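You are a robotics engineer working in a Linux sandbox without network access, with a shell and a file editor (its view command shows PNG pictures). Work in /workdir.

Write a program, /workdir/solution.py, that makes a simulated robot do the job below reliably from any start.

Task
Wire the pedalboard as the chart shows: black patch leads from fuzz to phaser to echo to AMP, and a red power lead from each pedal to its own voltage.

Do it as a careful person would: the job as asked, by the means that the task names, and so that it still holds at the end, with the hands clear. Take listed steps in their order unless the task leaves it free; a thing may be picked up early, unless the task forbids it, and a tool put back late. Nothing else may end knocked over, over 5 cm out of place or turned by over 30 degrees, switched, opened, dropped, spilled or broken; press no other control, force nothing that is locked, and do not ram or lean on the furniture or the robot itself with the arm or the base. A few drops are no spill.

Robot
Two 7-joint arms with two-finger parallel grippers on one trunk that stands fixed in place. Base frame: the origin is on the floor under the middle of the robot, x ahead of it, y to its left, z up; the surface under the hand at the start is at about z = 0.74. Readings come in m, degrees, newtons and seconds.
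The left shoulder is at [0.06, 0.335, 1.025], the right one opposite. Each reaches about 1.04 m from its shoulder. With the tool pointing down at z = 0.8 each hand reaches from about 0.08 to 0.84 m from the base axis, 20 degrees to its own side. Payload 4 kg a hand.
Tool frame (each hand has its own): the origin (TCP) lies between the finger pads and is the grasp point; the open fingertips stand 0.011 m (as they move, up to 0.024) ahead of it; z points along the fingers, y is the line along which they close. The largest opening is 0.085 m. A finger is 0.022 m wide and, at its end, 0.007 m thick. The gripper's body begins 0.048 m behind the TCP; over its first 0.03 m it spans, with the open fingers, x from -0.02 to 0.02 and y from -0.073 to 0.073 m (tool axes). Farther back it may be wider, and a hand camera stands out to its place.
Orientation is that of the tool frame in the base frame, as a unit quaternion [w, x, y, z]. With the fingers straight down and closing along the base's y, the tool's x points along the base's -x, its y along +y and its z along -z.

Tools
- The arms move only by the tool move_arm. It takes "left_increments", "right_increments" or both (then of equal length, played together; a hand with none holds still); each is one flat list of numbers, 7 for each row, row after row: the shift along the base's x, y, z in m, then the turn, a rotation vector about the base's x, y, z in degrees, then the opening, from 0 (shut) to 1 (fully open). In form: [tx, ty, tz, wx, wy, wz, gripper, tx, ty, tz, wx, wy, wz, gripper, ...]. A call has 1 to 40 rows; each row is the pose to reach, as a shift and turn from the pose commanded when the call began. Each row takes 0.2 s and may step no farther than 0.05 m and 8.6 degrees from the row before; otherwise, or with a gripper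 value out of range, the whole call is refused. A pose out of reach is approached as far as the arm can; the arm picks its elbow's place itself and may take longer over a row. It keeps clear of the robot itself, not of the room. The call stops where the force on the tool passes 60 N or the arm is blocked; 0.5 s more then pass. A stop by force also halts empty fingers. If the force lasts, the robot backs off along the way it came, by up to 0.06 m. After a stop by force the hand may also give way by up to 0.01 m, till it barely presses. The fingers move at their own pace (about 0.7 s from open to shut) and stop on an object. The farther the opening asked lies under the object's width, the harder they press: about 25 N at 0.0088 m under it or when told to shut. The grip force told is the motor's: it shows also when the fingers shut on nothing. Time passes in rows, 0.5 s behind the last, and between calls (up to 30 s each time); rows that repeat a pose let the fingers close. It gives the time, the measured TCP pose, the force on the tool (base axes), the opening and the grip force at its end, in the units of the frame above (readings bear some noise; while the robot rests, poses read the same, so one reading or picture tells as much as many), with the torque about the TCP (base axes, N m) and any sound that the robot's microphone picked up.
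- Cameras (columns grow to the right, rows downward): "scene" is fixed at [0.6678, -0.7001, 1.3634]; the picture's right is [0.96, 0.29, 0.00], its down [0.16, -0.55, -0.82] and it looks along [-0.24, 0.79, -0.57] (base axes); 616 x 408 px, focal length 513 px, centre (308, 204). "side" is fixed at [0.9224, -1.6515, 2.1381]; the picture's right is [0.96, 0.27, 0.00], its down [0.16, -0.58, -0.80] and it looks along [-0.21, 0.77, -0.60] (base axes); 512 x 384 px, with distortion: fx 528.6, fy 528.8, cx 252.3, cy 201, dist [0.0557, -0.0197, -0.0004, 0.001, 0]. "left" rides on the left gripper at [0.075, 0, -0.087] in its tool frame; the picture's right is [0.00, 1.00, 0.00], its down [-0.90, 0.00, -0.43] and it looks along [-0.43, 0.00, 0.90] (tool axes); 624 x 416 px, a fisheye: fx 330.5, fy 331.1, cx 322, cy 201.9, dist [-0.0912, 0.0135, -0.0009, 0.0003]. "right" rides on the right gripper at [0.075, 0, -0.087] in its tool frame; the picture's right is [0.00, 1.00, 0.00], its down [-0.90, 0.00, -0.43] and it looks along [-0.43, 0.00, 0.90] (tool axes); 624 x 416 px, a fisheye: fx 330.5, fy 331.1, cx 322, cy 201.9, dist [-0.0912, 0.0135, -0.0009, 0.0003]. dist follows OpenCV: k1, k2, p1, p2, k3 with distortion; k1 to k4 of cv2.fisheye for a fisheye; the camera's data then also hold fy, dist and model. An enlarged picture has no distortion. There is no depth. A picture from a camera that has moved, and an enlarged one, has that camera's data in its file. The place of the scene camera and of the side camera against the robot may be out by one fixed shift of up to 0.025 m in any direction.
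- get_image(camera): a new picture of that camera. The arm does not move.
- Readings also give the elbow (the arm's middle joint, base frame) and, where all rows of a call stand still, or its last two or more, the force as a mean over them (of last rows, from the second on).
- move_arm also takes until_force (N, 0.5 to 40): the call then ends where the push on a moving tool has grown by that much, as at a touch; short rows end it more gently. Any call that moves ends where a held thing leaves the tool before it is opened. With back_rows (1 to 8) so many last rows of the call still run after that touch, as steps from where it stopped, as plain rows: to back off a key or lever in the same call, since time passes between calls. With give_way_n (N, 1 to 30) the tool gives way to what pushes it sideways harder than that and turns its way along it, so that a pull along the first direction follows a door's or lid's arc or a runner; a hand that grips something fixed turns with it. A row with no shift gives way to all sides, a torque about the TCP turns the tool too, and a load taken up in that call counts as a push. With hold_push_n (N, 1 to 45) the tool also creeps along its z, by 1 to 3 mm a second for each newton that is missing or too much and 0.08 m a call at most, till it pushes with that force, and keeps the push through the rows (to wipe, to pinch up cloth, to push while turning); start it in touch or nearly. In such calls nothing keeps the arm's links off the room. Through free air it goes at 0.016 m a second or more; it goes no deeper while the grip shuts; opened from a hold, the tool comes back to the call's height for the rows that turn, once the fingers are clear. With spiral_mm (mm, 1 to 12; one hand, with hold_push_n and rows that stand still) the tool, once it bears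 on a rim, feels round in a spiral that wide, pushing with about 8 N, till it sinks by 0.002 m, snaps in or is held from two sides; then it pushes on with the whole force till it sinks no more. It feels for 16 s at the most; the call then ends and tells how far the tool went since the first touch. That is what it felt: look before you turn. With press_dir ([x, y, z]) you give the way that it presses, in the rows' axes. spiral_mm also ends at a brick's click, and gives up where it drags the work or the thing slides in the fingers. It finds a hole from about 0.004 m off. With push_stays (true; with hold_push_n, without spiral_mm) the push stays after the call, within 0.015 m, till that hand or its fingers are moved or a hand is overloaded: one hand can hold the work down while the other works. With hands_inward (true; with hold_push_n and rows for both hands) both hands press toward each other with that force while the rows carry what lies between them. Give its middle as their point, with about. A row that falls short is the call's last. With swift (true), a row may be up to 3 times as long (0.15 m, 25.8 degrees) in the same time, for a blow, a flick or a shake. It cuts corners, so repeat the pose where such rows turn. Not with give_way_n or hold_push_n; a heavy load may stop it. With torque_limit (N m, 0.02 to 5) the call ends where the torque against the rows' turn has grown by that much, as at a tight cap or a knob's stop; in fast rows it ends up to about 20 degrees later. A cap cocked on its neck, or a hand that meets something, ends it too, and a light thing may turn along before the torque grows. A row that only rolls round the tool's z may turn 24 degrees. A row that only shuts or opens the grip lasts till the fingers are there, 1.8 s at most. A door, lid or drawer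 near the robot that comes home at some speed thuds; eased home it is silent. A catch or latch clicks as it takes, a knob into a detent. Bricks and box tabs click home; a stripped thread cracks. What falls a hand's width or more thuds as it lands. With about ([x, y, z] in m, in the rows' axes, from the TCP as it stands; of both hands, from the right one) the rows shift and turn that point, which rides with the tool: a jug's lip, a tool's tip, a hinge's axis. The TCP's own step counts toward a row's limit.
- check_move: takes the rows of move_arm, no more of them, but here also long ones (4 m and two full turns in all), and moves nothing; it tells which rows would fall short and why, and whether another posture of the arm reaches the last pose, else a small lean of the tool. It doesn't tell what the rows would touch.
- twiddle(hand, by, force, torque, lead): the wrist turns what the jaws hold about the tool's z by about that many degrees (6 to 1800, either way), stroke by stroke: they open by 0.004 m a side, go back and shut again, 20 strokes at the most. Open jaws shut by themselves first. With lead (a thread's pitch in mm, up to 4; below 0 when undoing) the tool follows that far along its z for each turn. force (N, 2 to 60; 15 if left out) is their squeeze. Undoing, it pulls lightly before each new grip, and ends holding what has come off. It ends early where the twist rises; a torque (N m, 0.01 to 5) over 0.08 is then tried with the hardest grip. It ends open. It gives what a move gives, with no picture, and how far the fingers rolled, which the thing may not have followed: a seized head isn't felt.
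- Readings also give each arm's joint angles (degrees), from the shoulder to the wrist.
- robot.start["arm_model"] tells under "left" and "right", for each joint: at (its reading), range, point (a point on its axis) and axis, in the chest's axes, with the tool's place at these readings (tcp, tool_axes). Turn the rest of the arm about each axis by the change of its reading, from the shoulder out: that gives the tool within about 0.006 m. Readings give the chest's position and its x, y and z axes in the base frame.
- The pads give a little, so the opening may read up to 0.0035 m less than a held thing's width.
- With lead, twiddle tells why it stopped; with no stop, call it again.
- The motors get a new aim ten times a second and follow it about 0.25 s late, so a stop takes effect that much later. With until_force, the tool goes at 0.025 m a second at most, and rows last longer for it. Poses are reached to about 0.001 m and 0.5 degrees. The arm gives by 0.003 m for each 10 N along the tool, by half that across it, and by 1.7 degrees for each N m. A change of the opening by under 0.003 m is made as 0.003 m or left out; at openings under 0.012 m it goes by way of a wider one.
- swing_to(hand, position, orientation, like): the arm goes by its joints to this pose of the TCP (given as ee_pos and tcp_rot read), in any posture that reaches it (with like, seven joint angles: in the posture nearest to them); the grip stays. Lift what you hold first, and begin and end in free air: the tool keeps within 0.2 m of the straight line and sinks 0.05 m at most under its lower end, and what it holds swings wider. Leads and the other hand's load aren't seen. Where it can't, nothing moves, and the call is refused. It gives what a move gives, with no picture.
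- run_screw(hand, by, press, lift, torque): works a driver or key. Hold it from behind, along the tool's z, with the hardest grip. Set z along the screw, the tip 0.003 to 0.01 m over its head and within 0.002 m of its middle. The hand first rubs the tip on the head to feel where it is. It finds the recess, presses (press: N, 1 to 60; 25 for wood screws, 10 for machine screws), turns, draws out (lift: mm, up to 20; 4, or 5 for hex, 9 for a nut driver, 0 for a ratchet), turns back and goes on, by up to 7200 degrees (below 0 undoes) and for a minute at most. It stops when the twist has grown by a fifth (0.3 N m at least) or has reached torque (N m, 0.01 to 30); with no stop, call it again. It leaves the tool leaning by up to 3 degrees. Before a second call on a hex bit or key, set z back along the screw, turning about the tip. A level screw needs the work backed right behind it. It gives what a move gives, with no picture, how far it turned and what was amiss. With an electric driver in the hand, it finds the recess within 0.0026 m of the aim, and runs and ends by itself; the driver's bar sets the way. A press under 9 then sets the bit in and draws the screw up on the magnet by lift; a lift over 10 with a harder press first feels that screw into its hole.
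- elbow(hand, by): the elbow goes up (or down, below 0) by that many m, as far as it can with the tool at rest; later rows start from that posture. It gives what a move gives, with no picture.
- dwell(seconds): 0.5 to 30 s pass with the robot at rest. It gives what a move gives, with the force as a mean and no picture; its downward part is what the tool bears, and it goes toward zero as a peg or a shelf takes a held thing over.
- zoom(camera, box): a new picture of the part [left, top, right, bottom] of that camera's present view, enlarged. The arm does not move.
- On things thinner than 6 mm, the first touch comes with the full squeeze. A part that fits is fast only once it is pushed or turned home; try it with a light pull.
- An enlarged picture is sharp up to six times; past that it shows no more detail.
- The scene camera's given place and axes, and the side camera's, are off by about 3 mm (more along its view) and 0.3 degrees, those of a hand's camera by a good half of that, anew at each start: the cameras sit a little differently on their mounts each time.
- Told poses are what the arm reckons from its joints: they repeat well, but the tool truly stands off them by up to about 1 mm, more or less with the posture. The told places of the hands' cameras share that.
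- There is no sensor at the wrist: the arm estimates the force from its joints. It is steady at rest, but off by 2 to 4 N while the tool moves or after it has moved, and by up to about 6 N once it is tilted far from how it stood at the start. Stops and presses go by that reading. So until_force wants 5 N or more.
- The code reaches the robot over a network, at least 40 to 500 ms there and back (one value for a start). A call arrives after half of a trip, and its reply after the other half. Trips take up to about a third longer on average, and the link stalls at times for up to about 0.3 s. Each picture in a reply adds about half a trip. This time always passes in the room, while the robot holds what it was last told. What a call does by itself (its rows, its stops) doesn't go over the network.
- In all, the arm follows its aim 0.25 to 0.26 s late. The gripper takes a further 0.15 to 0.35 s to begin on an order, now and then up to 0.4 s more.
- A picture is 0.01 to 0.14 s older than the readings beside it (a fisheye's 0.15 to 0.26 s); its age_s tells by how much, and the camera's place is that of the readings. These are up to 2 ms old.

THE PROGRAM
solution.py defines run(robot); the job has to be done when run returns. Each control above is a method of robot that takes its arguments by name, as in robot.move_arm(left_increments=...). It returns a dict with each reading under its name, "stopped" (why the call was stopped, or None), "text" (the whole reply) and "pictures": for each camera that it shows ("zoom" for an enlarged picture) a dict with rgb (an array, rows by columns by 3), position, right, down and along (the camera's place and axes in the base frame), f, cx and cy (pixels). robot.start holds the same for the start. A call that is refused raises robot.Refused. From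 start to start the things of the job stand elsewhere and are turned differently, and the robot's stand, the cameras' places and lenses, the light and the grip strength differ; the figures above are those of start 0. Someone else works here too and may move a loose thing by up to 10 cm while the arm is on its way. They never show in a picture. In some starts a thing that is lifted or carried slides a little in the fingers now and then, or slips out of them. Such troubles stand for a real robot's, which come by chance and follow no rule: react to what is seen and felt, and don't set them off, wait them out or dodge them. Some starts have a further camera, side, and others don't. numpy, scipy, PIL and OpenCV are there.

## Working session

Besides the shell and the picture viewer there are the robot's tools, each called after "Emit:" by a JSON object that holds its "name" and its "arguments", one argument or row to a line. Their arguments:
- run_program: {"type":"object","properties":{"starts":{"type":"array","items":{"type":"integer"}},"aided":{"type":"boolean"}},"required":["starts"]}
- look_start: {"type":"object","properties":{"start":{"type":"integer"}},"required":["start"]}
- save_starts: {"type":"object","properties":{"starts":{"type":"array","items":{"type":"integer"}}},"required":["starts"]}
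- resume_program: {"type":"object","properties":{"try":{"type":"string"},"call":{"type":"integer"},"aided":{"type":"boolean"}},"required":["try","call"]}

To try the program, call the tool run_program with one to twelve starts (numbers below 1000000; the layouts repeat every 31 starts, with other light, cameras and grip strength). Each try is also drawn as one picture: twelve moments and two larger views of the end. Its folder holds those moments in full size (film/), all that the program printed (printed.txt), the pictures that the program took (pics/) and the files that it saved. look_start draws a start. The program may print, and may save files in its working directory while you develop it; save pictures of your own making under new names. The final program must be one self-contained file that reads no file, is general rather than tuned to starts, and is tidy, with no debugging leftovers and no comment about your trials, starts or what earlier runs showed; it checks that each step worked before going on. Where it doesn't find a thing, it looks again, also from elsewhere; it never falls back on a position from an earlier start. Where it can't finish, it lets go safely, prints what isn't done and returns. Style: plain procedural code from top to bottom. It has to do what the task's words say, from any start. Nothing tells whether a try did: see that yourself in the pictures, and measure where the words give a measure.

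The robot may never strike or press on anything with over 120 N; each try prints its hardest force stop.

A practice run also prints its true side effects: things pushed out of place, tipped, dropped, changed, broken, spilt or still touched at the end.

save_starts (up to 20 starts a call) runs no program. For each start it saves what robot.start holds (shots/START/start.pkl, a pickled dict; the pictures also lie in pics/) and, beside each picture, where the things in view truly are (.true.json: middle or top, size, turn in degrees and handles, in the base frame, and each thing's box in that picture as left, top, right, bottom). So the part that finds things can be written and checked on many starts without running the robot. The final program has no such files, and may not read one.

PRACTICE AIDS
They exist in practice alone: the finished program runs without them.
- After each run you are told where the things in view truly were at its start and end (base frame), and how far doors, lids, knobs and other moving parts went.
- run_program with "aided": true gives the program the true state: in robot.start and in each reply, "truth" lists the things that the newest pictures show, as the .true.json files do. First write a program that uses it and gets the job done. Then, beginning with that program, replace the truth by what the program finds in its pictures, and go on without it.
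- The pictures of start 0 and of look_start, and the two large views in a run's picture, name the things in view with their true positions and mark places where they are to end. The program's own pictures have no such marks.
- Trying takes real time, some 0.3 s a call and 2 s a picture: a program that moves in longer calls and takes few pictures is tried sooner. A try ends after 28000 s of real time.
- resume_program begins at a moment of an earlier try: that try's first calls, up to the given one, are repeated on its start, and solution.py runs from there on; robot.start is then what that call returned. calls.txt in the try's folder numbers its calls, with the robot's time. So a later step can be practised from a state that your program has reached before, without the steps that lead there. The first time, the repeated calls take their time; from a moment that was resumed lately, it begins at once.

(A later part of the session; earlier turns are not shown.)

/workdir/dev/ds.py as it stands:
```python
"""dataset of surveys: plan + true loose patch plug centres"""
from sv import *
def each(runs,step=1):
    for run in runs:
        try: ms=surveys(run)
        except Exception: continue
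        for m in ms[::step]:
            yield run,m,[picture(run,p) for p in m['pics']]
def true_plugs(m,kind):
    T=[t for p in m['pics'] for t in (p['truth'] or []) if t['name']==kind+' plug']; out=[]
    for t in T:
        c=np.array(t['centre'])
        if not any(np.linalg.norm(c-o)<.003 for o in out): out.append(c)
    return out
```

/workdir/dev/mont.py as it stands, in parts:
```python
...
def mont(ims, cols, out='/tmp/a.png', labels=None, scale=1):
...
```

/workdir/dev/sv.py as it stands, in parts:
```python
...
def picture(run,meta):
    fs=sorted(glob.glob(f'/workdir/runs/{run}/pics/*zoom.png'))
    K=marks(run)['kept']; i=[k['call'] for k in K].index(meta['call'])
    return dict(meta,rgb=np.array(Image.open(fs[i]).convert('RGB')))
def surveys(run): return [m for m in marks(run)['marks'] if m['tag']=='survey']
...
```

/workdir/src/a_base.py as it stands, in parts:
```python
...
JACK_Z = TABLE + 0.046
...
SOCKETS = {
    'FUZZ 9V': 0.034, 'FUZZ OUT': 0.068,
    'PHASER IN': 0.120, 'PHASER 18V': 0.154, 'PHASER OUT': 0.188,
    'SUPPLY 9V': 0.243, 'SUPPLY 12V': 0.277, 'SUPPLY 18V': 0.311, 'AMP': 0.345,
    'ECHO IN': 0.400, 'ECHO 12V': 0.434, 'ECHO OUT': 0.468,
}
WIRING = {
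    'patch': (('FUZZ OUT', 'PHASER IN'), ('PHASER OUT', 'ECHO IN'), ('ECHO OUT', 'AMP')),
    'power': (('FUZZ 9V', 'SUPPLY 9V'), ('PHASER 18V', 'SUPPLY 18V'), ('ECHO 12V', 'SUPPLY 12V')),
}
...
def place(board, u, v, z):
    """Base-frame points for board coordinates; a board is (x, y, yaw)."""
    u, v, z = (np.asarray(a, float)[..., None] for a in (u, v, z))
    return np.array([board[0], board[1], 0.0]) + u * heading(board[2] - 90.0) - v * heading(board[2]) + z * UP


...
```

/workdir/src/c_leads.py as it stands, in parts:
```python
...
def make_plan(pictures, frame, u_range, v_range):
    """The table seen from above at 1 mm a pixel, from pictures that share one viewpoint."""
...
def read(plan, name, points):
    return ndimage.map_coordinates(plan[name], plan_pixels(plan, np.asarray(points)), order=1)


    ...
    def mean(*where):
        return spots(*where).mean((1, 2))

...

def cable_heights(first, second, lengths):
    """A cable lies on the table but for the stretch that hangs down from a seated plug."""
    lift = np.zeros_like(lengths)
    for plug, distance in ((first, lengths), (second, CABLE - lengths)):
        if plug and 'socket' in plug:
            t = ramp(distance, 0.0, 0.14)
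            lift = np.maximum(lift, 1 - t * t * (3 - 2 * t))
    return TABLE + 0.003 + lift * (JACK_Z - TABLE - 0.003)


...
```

View /tmp/a.png

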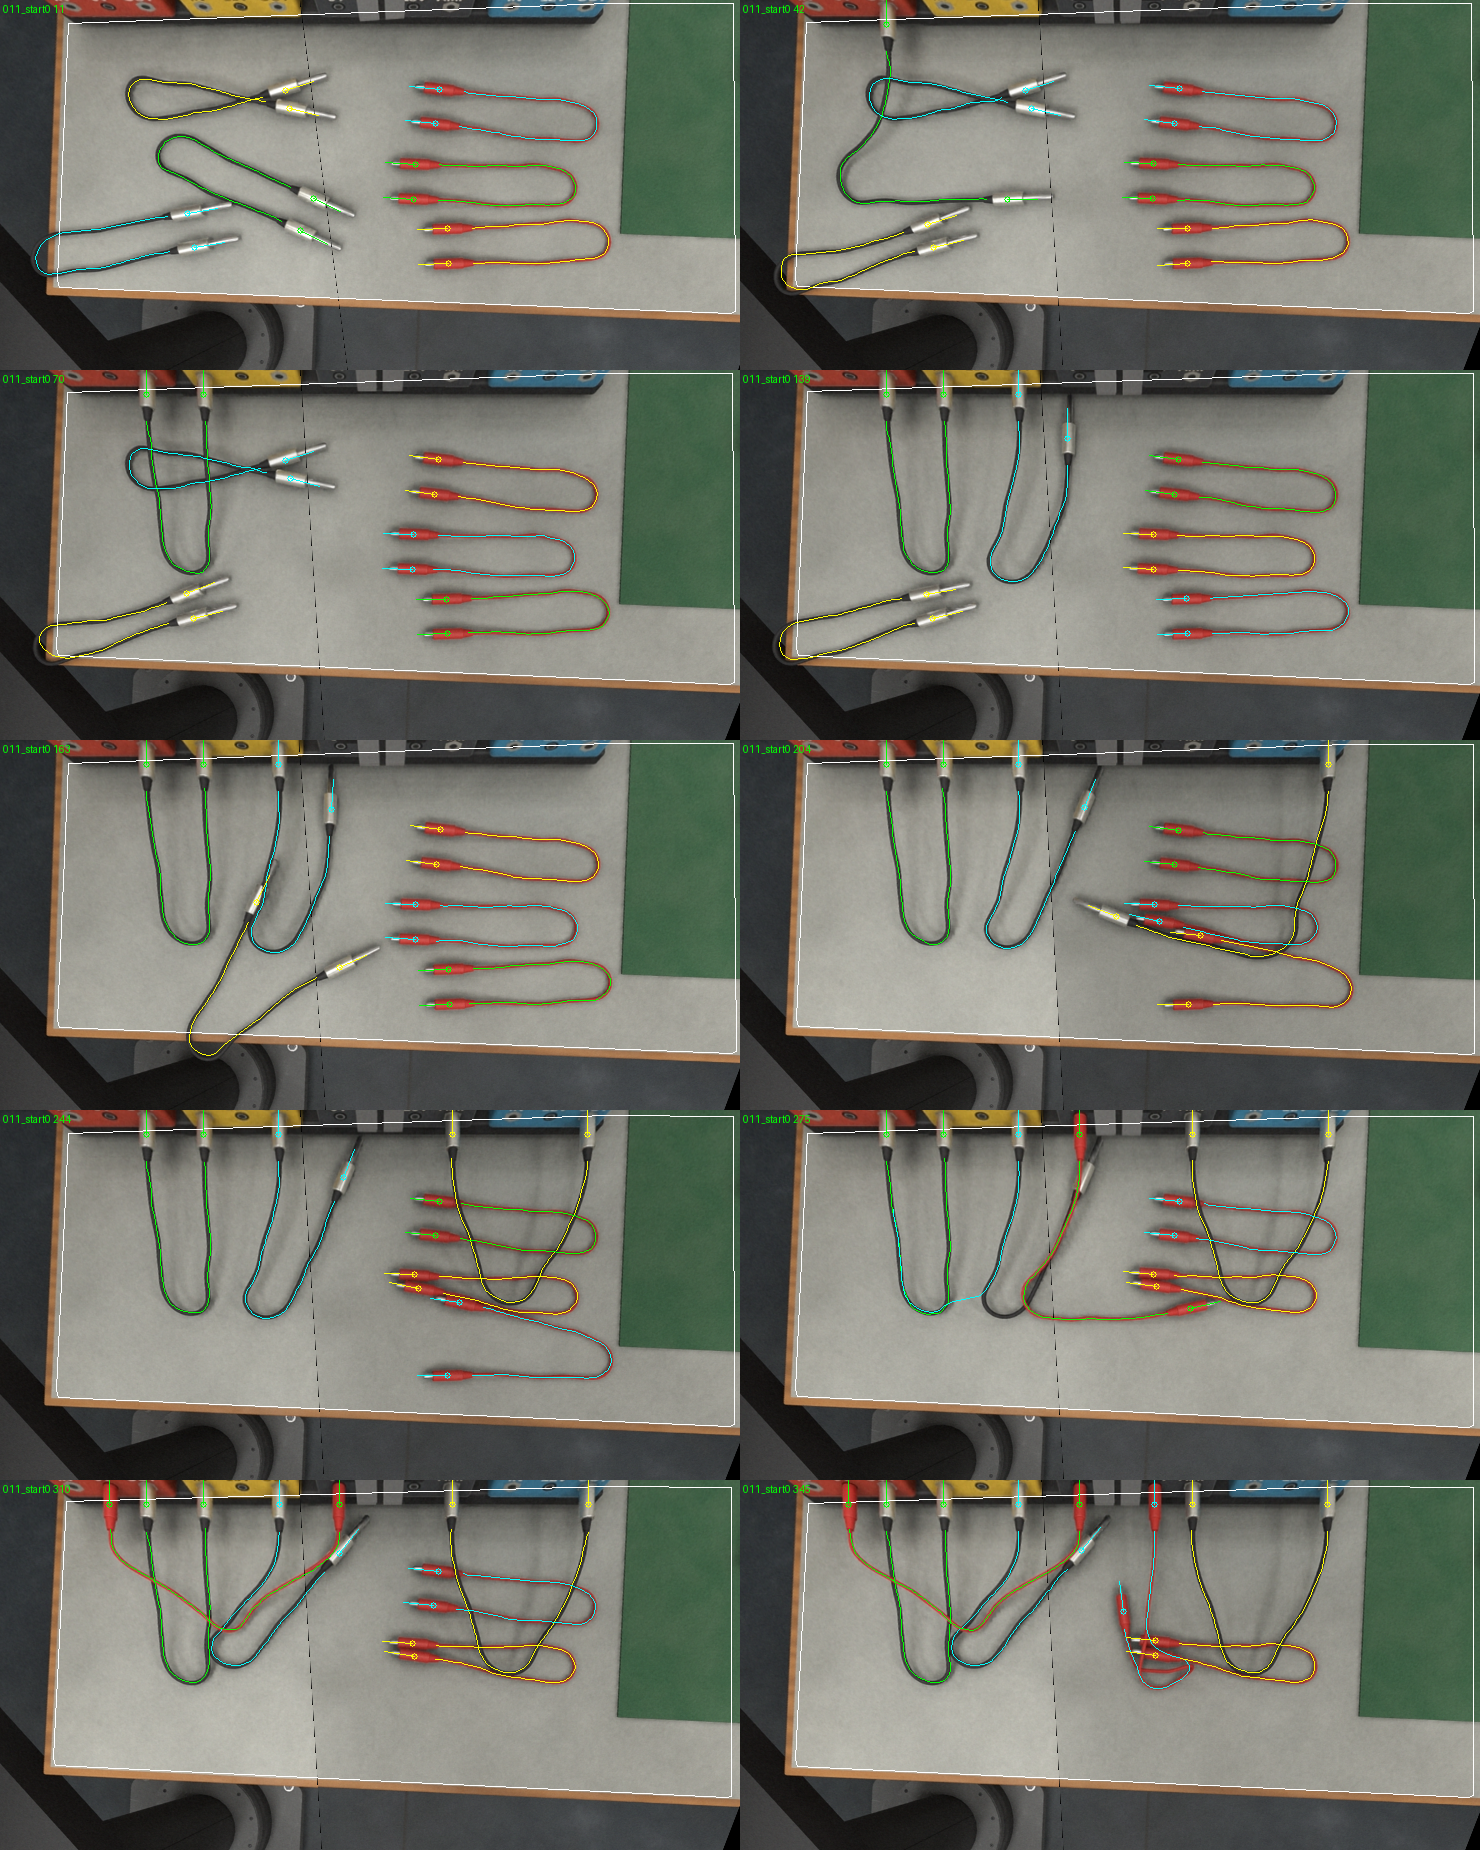

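```bash
cd /workdir/dev; python3 sv.py 011_start3 11 91 150 163 230 255 311 368 2>&1 | cut -c1-260; cp /tmp/a.png /tmp/b.png; python3 - <<'E'
from sv import *
ims=[]
for run in ('011_start3','011_start0'):
    m=surveys(run)[-1]; ims+=[picture(run,p)['rgb'] for p in m['pics']]
mont(ims,4,scale=0.6)
E
```

```text
011_start3 11 patch [(2.5, [(183, 239, -99, 0.91), (176, 271, -98, 0.88)]), (2.7, [(197, 193, -88, 0.95), (196, 160, -92, 0.98)]), (3.4, [(214, 83, -98, 0.97), (218, 49, -98, 0.93)])] 50.0
011_start3 11 power [(2.4, [(338, 247, 87, 0.97), (334, 282, 86, 0.96)]), (2.7, [(348, 172, 101, 1.0), (355, 207, 103, 0.98)]), (3.9, [(306, 46, 111, 1.0), (318, 79, 111, 1.0)])] 50.0
011_start3 91 patch [(4.3, ['FUZZ OUT', 'PHASER IN']), (5.0, ['PHASER OUT', (265, 67, -40, 0.93)]), (-0.6, [(180, 238, -92, 0.89), (176, 272, -92, 0.88)])] 8.9
011_start3 91 power [(-0.5, [(337, 247, 86, 0.97), (334, 282, 87, 0.97)]), (-0.3, [(354, 207, 104, 0.98), (348, 172, 101, 0.99)]), (1.2, [(318, 79, 111, 1.0), (305, 47, 110, 1.0)])] 50.0
011_start3 150 patch [(4.6, ['FUZZ OUT', 'PHASER IN']), (3.7, ['PHASER OUT', 'ECHO IN']), (5.9, ['AMP', (270, 311, -179, 0.7)])] 7.4
011_start3 150 power [(0.1, [(356, 208, 104, 0.99), (347, 173, 101, 1.0)]), (7.9, [(318, 80, 110, 0.84), (305, 47, 110, 1.0)]), (-0.7, [(337, 248, 86, 0.95), (335, 283, 87, 0.97)])] 50.0
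011_start3 163 patch [(4.4, ['FUZZ OUT', 'PHASER IN']), (4.3, ['PHASER OUT', 'ECHO IN']), (7.7, ['AMP', (200, 131, 95, 0.81)])] 14.9
011_start3 163 power [(-0.5, [(337, 247, 87, 0.95), (334, 282, 86, 0.95)]), (-0.1, [(347, 174, 104, 0.94), (355, 208, 104, 0.99)]), (7.3, [(319, 79, 110, 0.83), (305, 47, 110, 1.0)])] 50.0
011_start3 226 patch [(4.7, ['FUZZ OUT', 'PHASER IN']), (3.6, ['PHASER OUT', 'ECHO IN']), (3.1, ['AMP', 'ECHO OUT'])] 50.0
011_start3 226 power [(1.4, [(346, 174, 101, 0.99), (354, 208, 104, 0.98)]), (6.6, [(306, 47, 110, 1.0), (318, 80, 112, 1.0)]), (-0.7, [(337, 248, 87, 0.98), (333, 283, 86, 0.97)])] 50.0
011_start3 250 patch [(4.4, ['FUZZ OUT', 'PHASER IN']), (4.6, ['PHASER OUT', 'ECHO IN']), (3.3, ['AMP', 'ECHO OUT'])] 50.0
011_start3 250 power [(4.8, ['SUPPLY 9V', (323, 234, 135, 0.97)]), (-0.9, [(336, 251, 88, 0.83), (334, 284, 87, 0.98)]), (6.7, [(305, 48, 111, 1.0), (316, 82, 112, 0.77)])] 8.9
011_start3 308 patch [(7.2, ['FUZZ OUT', 'PHASER IN']), (4.2, ['PHASER OUT', 'ECHO IN']), (3.3, ['AMP', 'ECHO OUT'])] 50.0
011_start3 308 power [(2.1, ['SUPPLY 9V', 'FUZZ 9V']), (9.4, ['SUPPLY 18V', (283, 106, 96, 1.0)]), (-0.8, [(337, 250, 91, 0.95), (333, 284, 86, 0.95)])] 8.8
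011_start3 377 patch [(6.3, ['FUZZ OUT', 'PHASER IN']), (8.1, ['PHASER OUT', 'ECHO IN']), (5.5, ['AMP', 'ECHO OUT'])] 50.0
011_start3 377 power [(2.1, ['SUPPLY 9V', 'FUZZ 9V']), (6.9, ['SUPPLY 18V', 'PHASER 18V']), (2.4, ['ECHO 12V', 'SUPPLY 12V'])] 50.0
```

View /tmp/b.png

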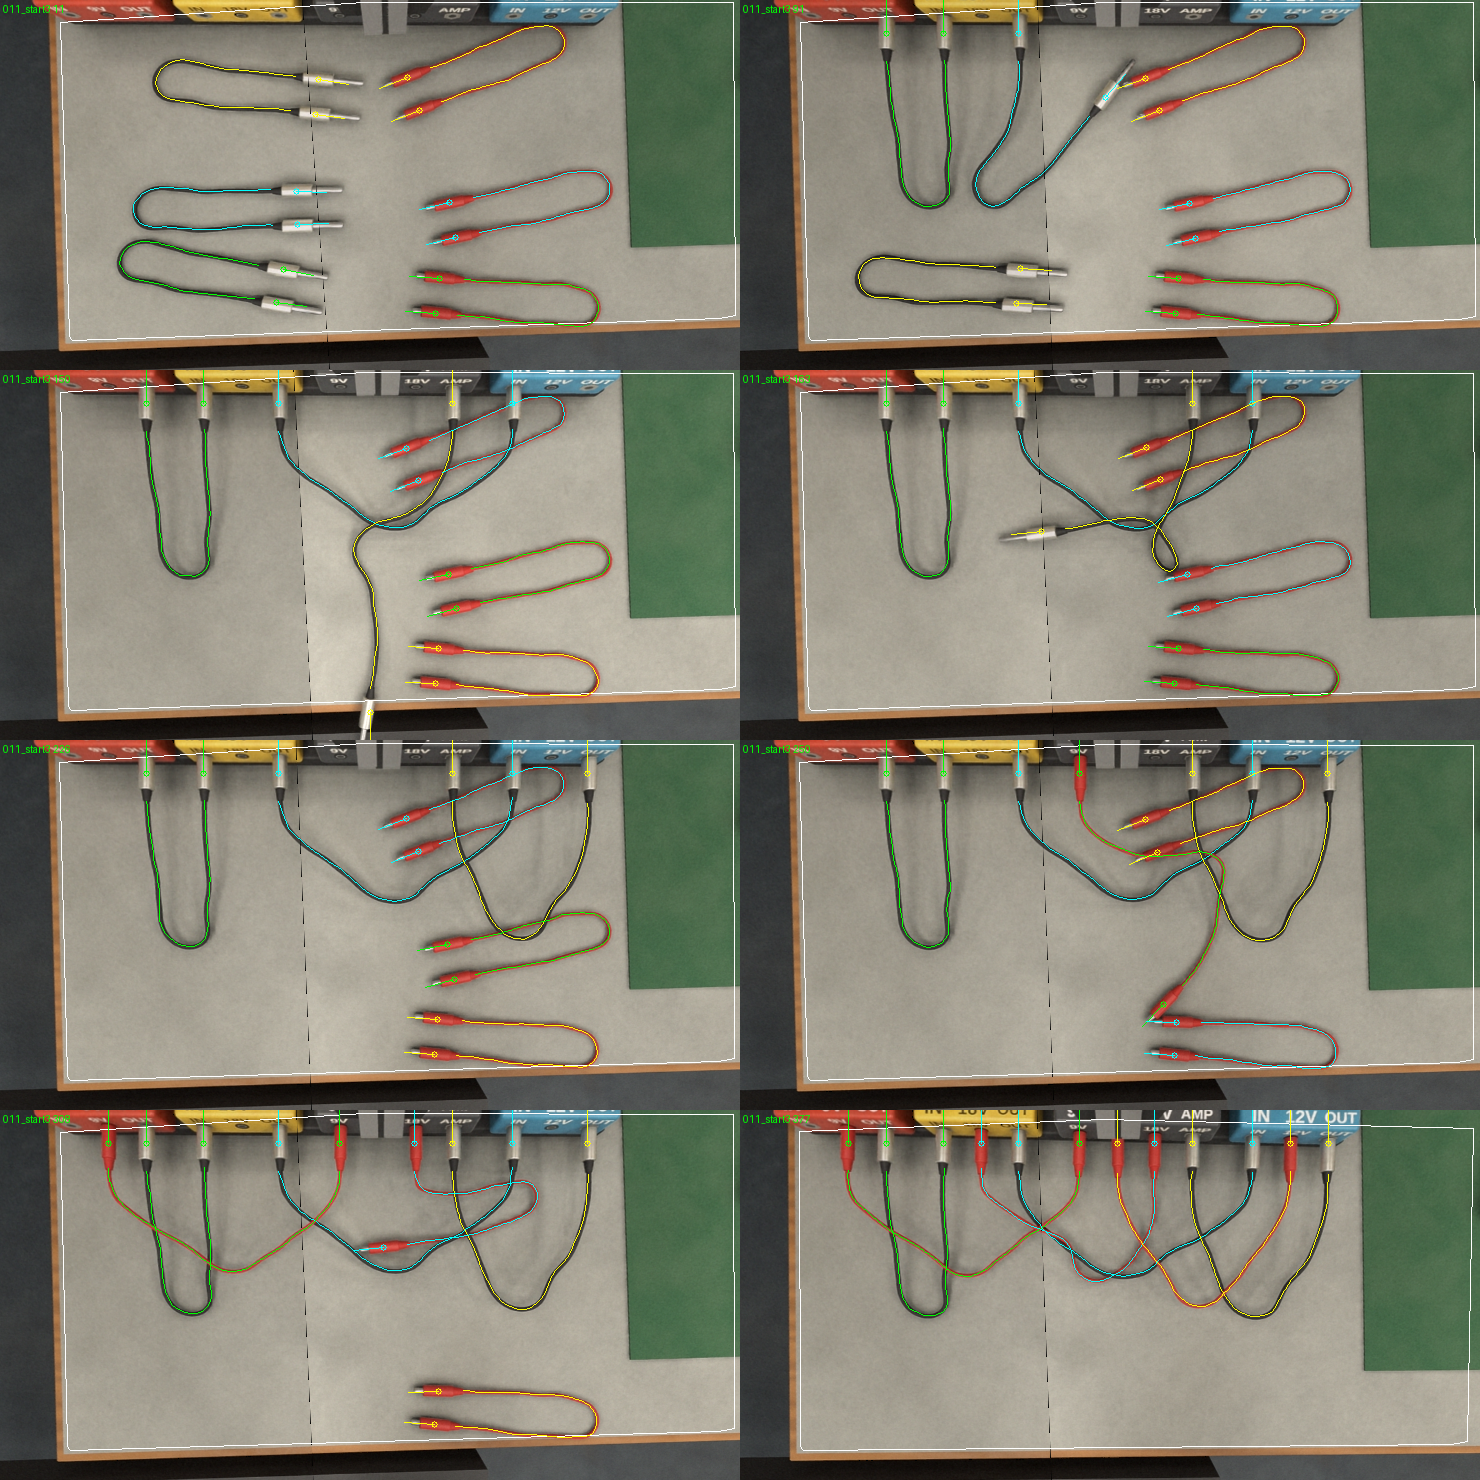

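View /tmp/a.png

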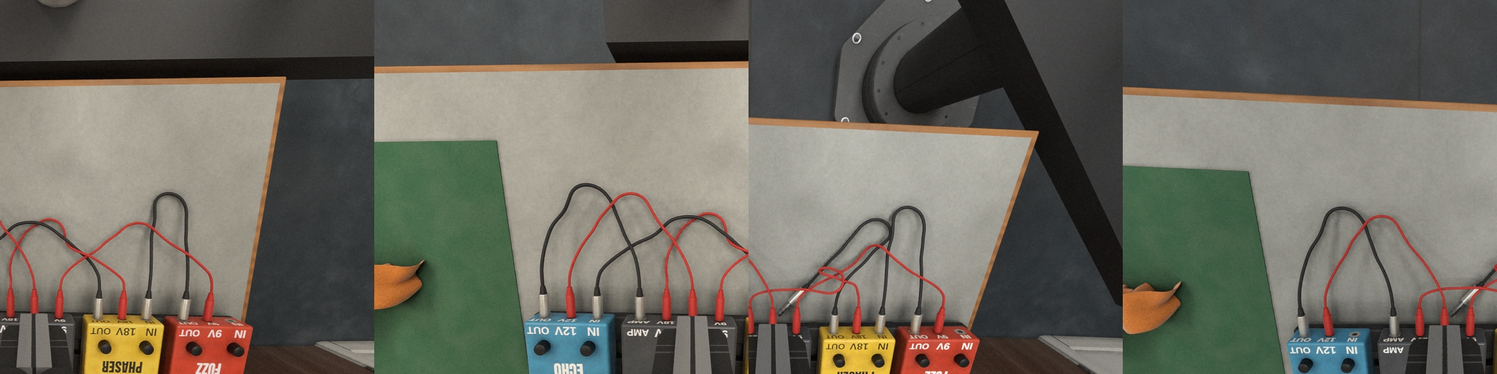

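```bash
cd /workdir; python3 - <<'E'
p='/workdir/src/c_leads.py'; s=open(p).read()
new='''def seat_score(plan, board, kind, socket):
    """How much it looks as if a plug stood in the socket, from 0 to 1."""
    u, v = np.meshgrid(SOCKETS[socket] + np.arange(-0.006, 0.0061, 0.001), np.arange(0.022, 0.048, 0.002), indexing='ij')
    marks = np.minimum(*(read(plan, kind, place(board, u + side, v, JACK_Z)) for side in (-0.001, 0.001)))
    if kind == 'patch':
        marks = np.where(v > 0.032, marks, 0.0) * 1.8
    return min(marks.mean(1).max(), 1.0)


def cable_heights('''
s=s.replace("def cable_heights(",new,1); open(p,'w').write(s)
E
cd dev; cat > ev4.py <<'E'
from ds import *
S=lib(); R={}
for run,m,P in each(sys.argv[1:]):
    b=m['board']; plan=S.make_plan(P,b,(-0.1,0.64),(-0.03,0.34))
    for k in S.WIRING:
        F=[s for l in m['seated'][k] for s in l]
        for s in (s for l in S.WIRING[k] for s in l):
            R.setdefault((k,s in F),[]).append((round(float(S.seat_score(plan,b,k,s)),2),run[4:],m['call'],s))
for k,v in R.items():
    v.sort(reverse=not k[1]); print(k,len(v),np.percentile([x[0] for x in v],[5,50,95]),v[:9])
E
python3 ev4.py 011_start0 011_start3 011_start21
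```

```text
('patch', False) 166 [0.   0.   0.17] [(0.27, 'start3', 37, 'PHASER IN'), (0.27, 'start3', 11, 'PHASER IN'), (0.22, 'start21', 273, 'PHASER IN'), (0.21, 'start21', 112, 'PHASER IN'), (0.19, 'start21', 207, 'PHASER IN'), (0.18, 'start21', 347, 'PHASER IN'), (0.18, 'start21', 267, 'PHASER IN'), (0.18, 'start21', 195, 'PHASER IN'), (0.17, 'start21', 298, 'PHASER IN')]
('power', False) 352 [0.    0.    0.276] [(0.46, 'start21', 381, 'SUPPLY 12V'), (0.44, 'start21', 403, 'SUPPLY 12V'), (0.44, 'start21', 286, 'SUPPLY 18V'), (0.44, 'start21', 155, 'SUPPLY 18V'), (0.43, 'start21', 369, 'SUPPLY 18V'), (0.43, 'start21', 347, 'SUPPLY 18V'), (0.43, 'start21', 326, 'SUPPLY 18V'), (0.43, 'start21', 298, 'SUPPLY 18V'), (0.43, 'start21', 273, 'SUPPLY 18V')]
('patch', True) 278 [0.7 0.9 1. ] [(0.41, 'start3', 354, 'ECHO OUT'), (0.41, 'start3', 377, 'ECHO OUT'), (0.51, 'start3', 354, 'ECHO IN'), (0.52, 'start3', 377, 'ECHO IN'), (0.57, 'start3', 354, 'AMP'), (0.6, 'start3', 377, 'AMP'), (0.67, 'start21', 403, 'FUZZ OUT'), (0.68, 'start21', 438, 'FUZZ OUT'), (0.68, 'start21', 471, 'FUZZ OUT')]
('power', True) 92 [0.9055 0.95   1.    ] [(0.89, 'start21', 450, 'SUPPLY 18V'), (0.9, 'start21', 381, 'SUPPLY 9V'), (0.9, 'start21', 416, 'SUPPLY 9V'), (0.9, 'start21', 438, 'SUPPLY 18V'), (0.9, 'start21', 450, 'SUPPLY 9V'), (0.91, 'start21', 347, 'SUPPLY 9V'), (0.91, 'start21', 438, 'SUPPLY 9V'), (0.91, 'start21', 483, 'FUZZ 9V'), (0.91, 'start21', 495, 'SUPPLY 12V')]
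```

```bash
cd /workdir/dev; python3 sv.py 011_start7 11 40 72 130 011_start21 11 155 345 440 2>&1 | cut -c1-260
```

```text
011_start7 11 patch [(2.8, [(124, 250, -100, 0.99), (129, 215, -95, 0.99)]), (7.2, [(85, 166, -95, 0.97), (88, 131, -93, 0.99)]), (9.7, [(201, 44, -105, 0.95), (191, 76, -103, 0.98)])] 50.0
011_start7 11 power [(2.6, [(373, 82, 84, 0.99), (377, 47, 86, 0.97)]), (2.8, [(331, 142, 89, 1.0), (330, 176, 86, 0.91)]), (2.9, [(196, 166, 72, 0.93), (207, 133, 72, 0.93)])] 50.0
011_start7 40 patch [(3.9, ['FUZZ OUT', (130, 247, -127, 0.99)]), (7.5, [(84, 165, -94, 0.97), (88, 130, -92, 0.97)]), (15.0, [(191, 77, -104, 0.99), None])] 5.5
011_start7 40 power [(-0.5, [(372, 82, 85, 1.0), (375, 47, 85, 0.99)]), (-0.2, [(329, 142, 89, 1.0), (329, 176, 86, 0.89)]), (-0.1, [(195, 165, 72, 0.96), (205, 132, 71, 0.94)])] 50.0
011_start7 72 patch [(10.3, ['FUZZ OUT', (107, 26, 14, 0.67)]), (16.0, [(88, 132, -97, 0.89), None]), (7.9, [(191, 77, -104, 0.99), (84, 166, -94, 0.83)])] 8.5
011_start7 72 power [(-0.4, [(373, 82, 86, 1.0), (377, 48, 86, 0.99)]), (-0.2, [(331, 142, 89, 1.0), (330, 176, 86, 0.92)]), (0.1, [(206, 133, 72, 0.94), (195, 165, 73, 0.9)])] 50.0
011_start7 118 patch [(7.2, ['FUZZ OUT', 'PHASER IN']), (7.9, [(57, 43, -108, 0.79), (48, 75, -104, 0.79)]), (22.5, [(168, 19, -117, 0.65), None])] 50.0
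011_start7 118 power [(-0.6, [(357, 20, 73, 0.97), (347, 54, 72, 0.99)]), (-0.1, [(156, 96, 63, 0.88), (172, 68, 59, 0.83)]), (0.1, [(286, 138, 75, 0.86), (294, 104, 76, 1.0)])] 50.0
011_start21 11 patch [(3.4, [(220, 273, -89, 0.93), (216, 238, -89, 0.93)]), (3.9, [(212, 159, -94, 0.86), (211, 194, -94, 0.88)]), (5.2, [(204, 95, -95, 0.84), (208, 61, -95, 0.89)])] 50.0
011_start21 11 power [(2.9, [(321, 239, 86, 0.99), (319, 275, 88, 0.98)]), (3.5, [(412, 103, 86, 0.85), (414, 68, 84, 0.88)]), (4.7, [(328, 80, 76, 0.95), (337, 46, 76, 0.95)])] 50.0
011_start21 155 patch [(14.4, ['FUZZ OUT', None]), (0.7, [(175, 188, -97, 0.89), (171, 223, -98, 0.92)]), (17.1, [(184, 44, -101, 0.79), None])] 9.8
011_start21 155 power [(0.0, [(271, 239, 78, 0.99), (277, 205, 77, 0.98)]), (1.5, [(322, 16, 67, 0.92), (309, 48, 67, 0.94)]), (0.5, [(395, 49, 77, 0.85), (388, 84, 78, 0.86)])] 50.0
011_start21 347 patch [(13.8, ['FUZZ OUT', None]), (10.2, ['PHASER OUT', 'ECHO IN']), (45.0, ['AMP', 'ECHO OUT'])] 0.2
011_start21 347 power [(2.9, ['SUPPLY 9V', (243, 252, 138, 0.98)]), (7.5, [(320, 19, 67, 0.91), (307, 51, 67, 0.93)]), (14.8, [(412, 58, 75, 0.41), (386, 88, 77, 0.82)])] 8.9
011_start21 438 patch [(16.6, ['FUZZ OUT', None]), (11.4, ['PHASER OUT', 'ECHO IN']), (45.0, ['AMP', 'ECHO OUT'])] 1.3
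011_start21 438 power [(3.3, ['SUPPLY 9V', 'FUZZ 9V']), (10.2, ['PHASER 18V', 'SUPPLY 18V']), (5.2, [(284, 108, 74, 0.93), (386, 43, 49, 0.87)])] 50.0
```

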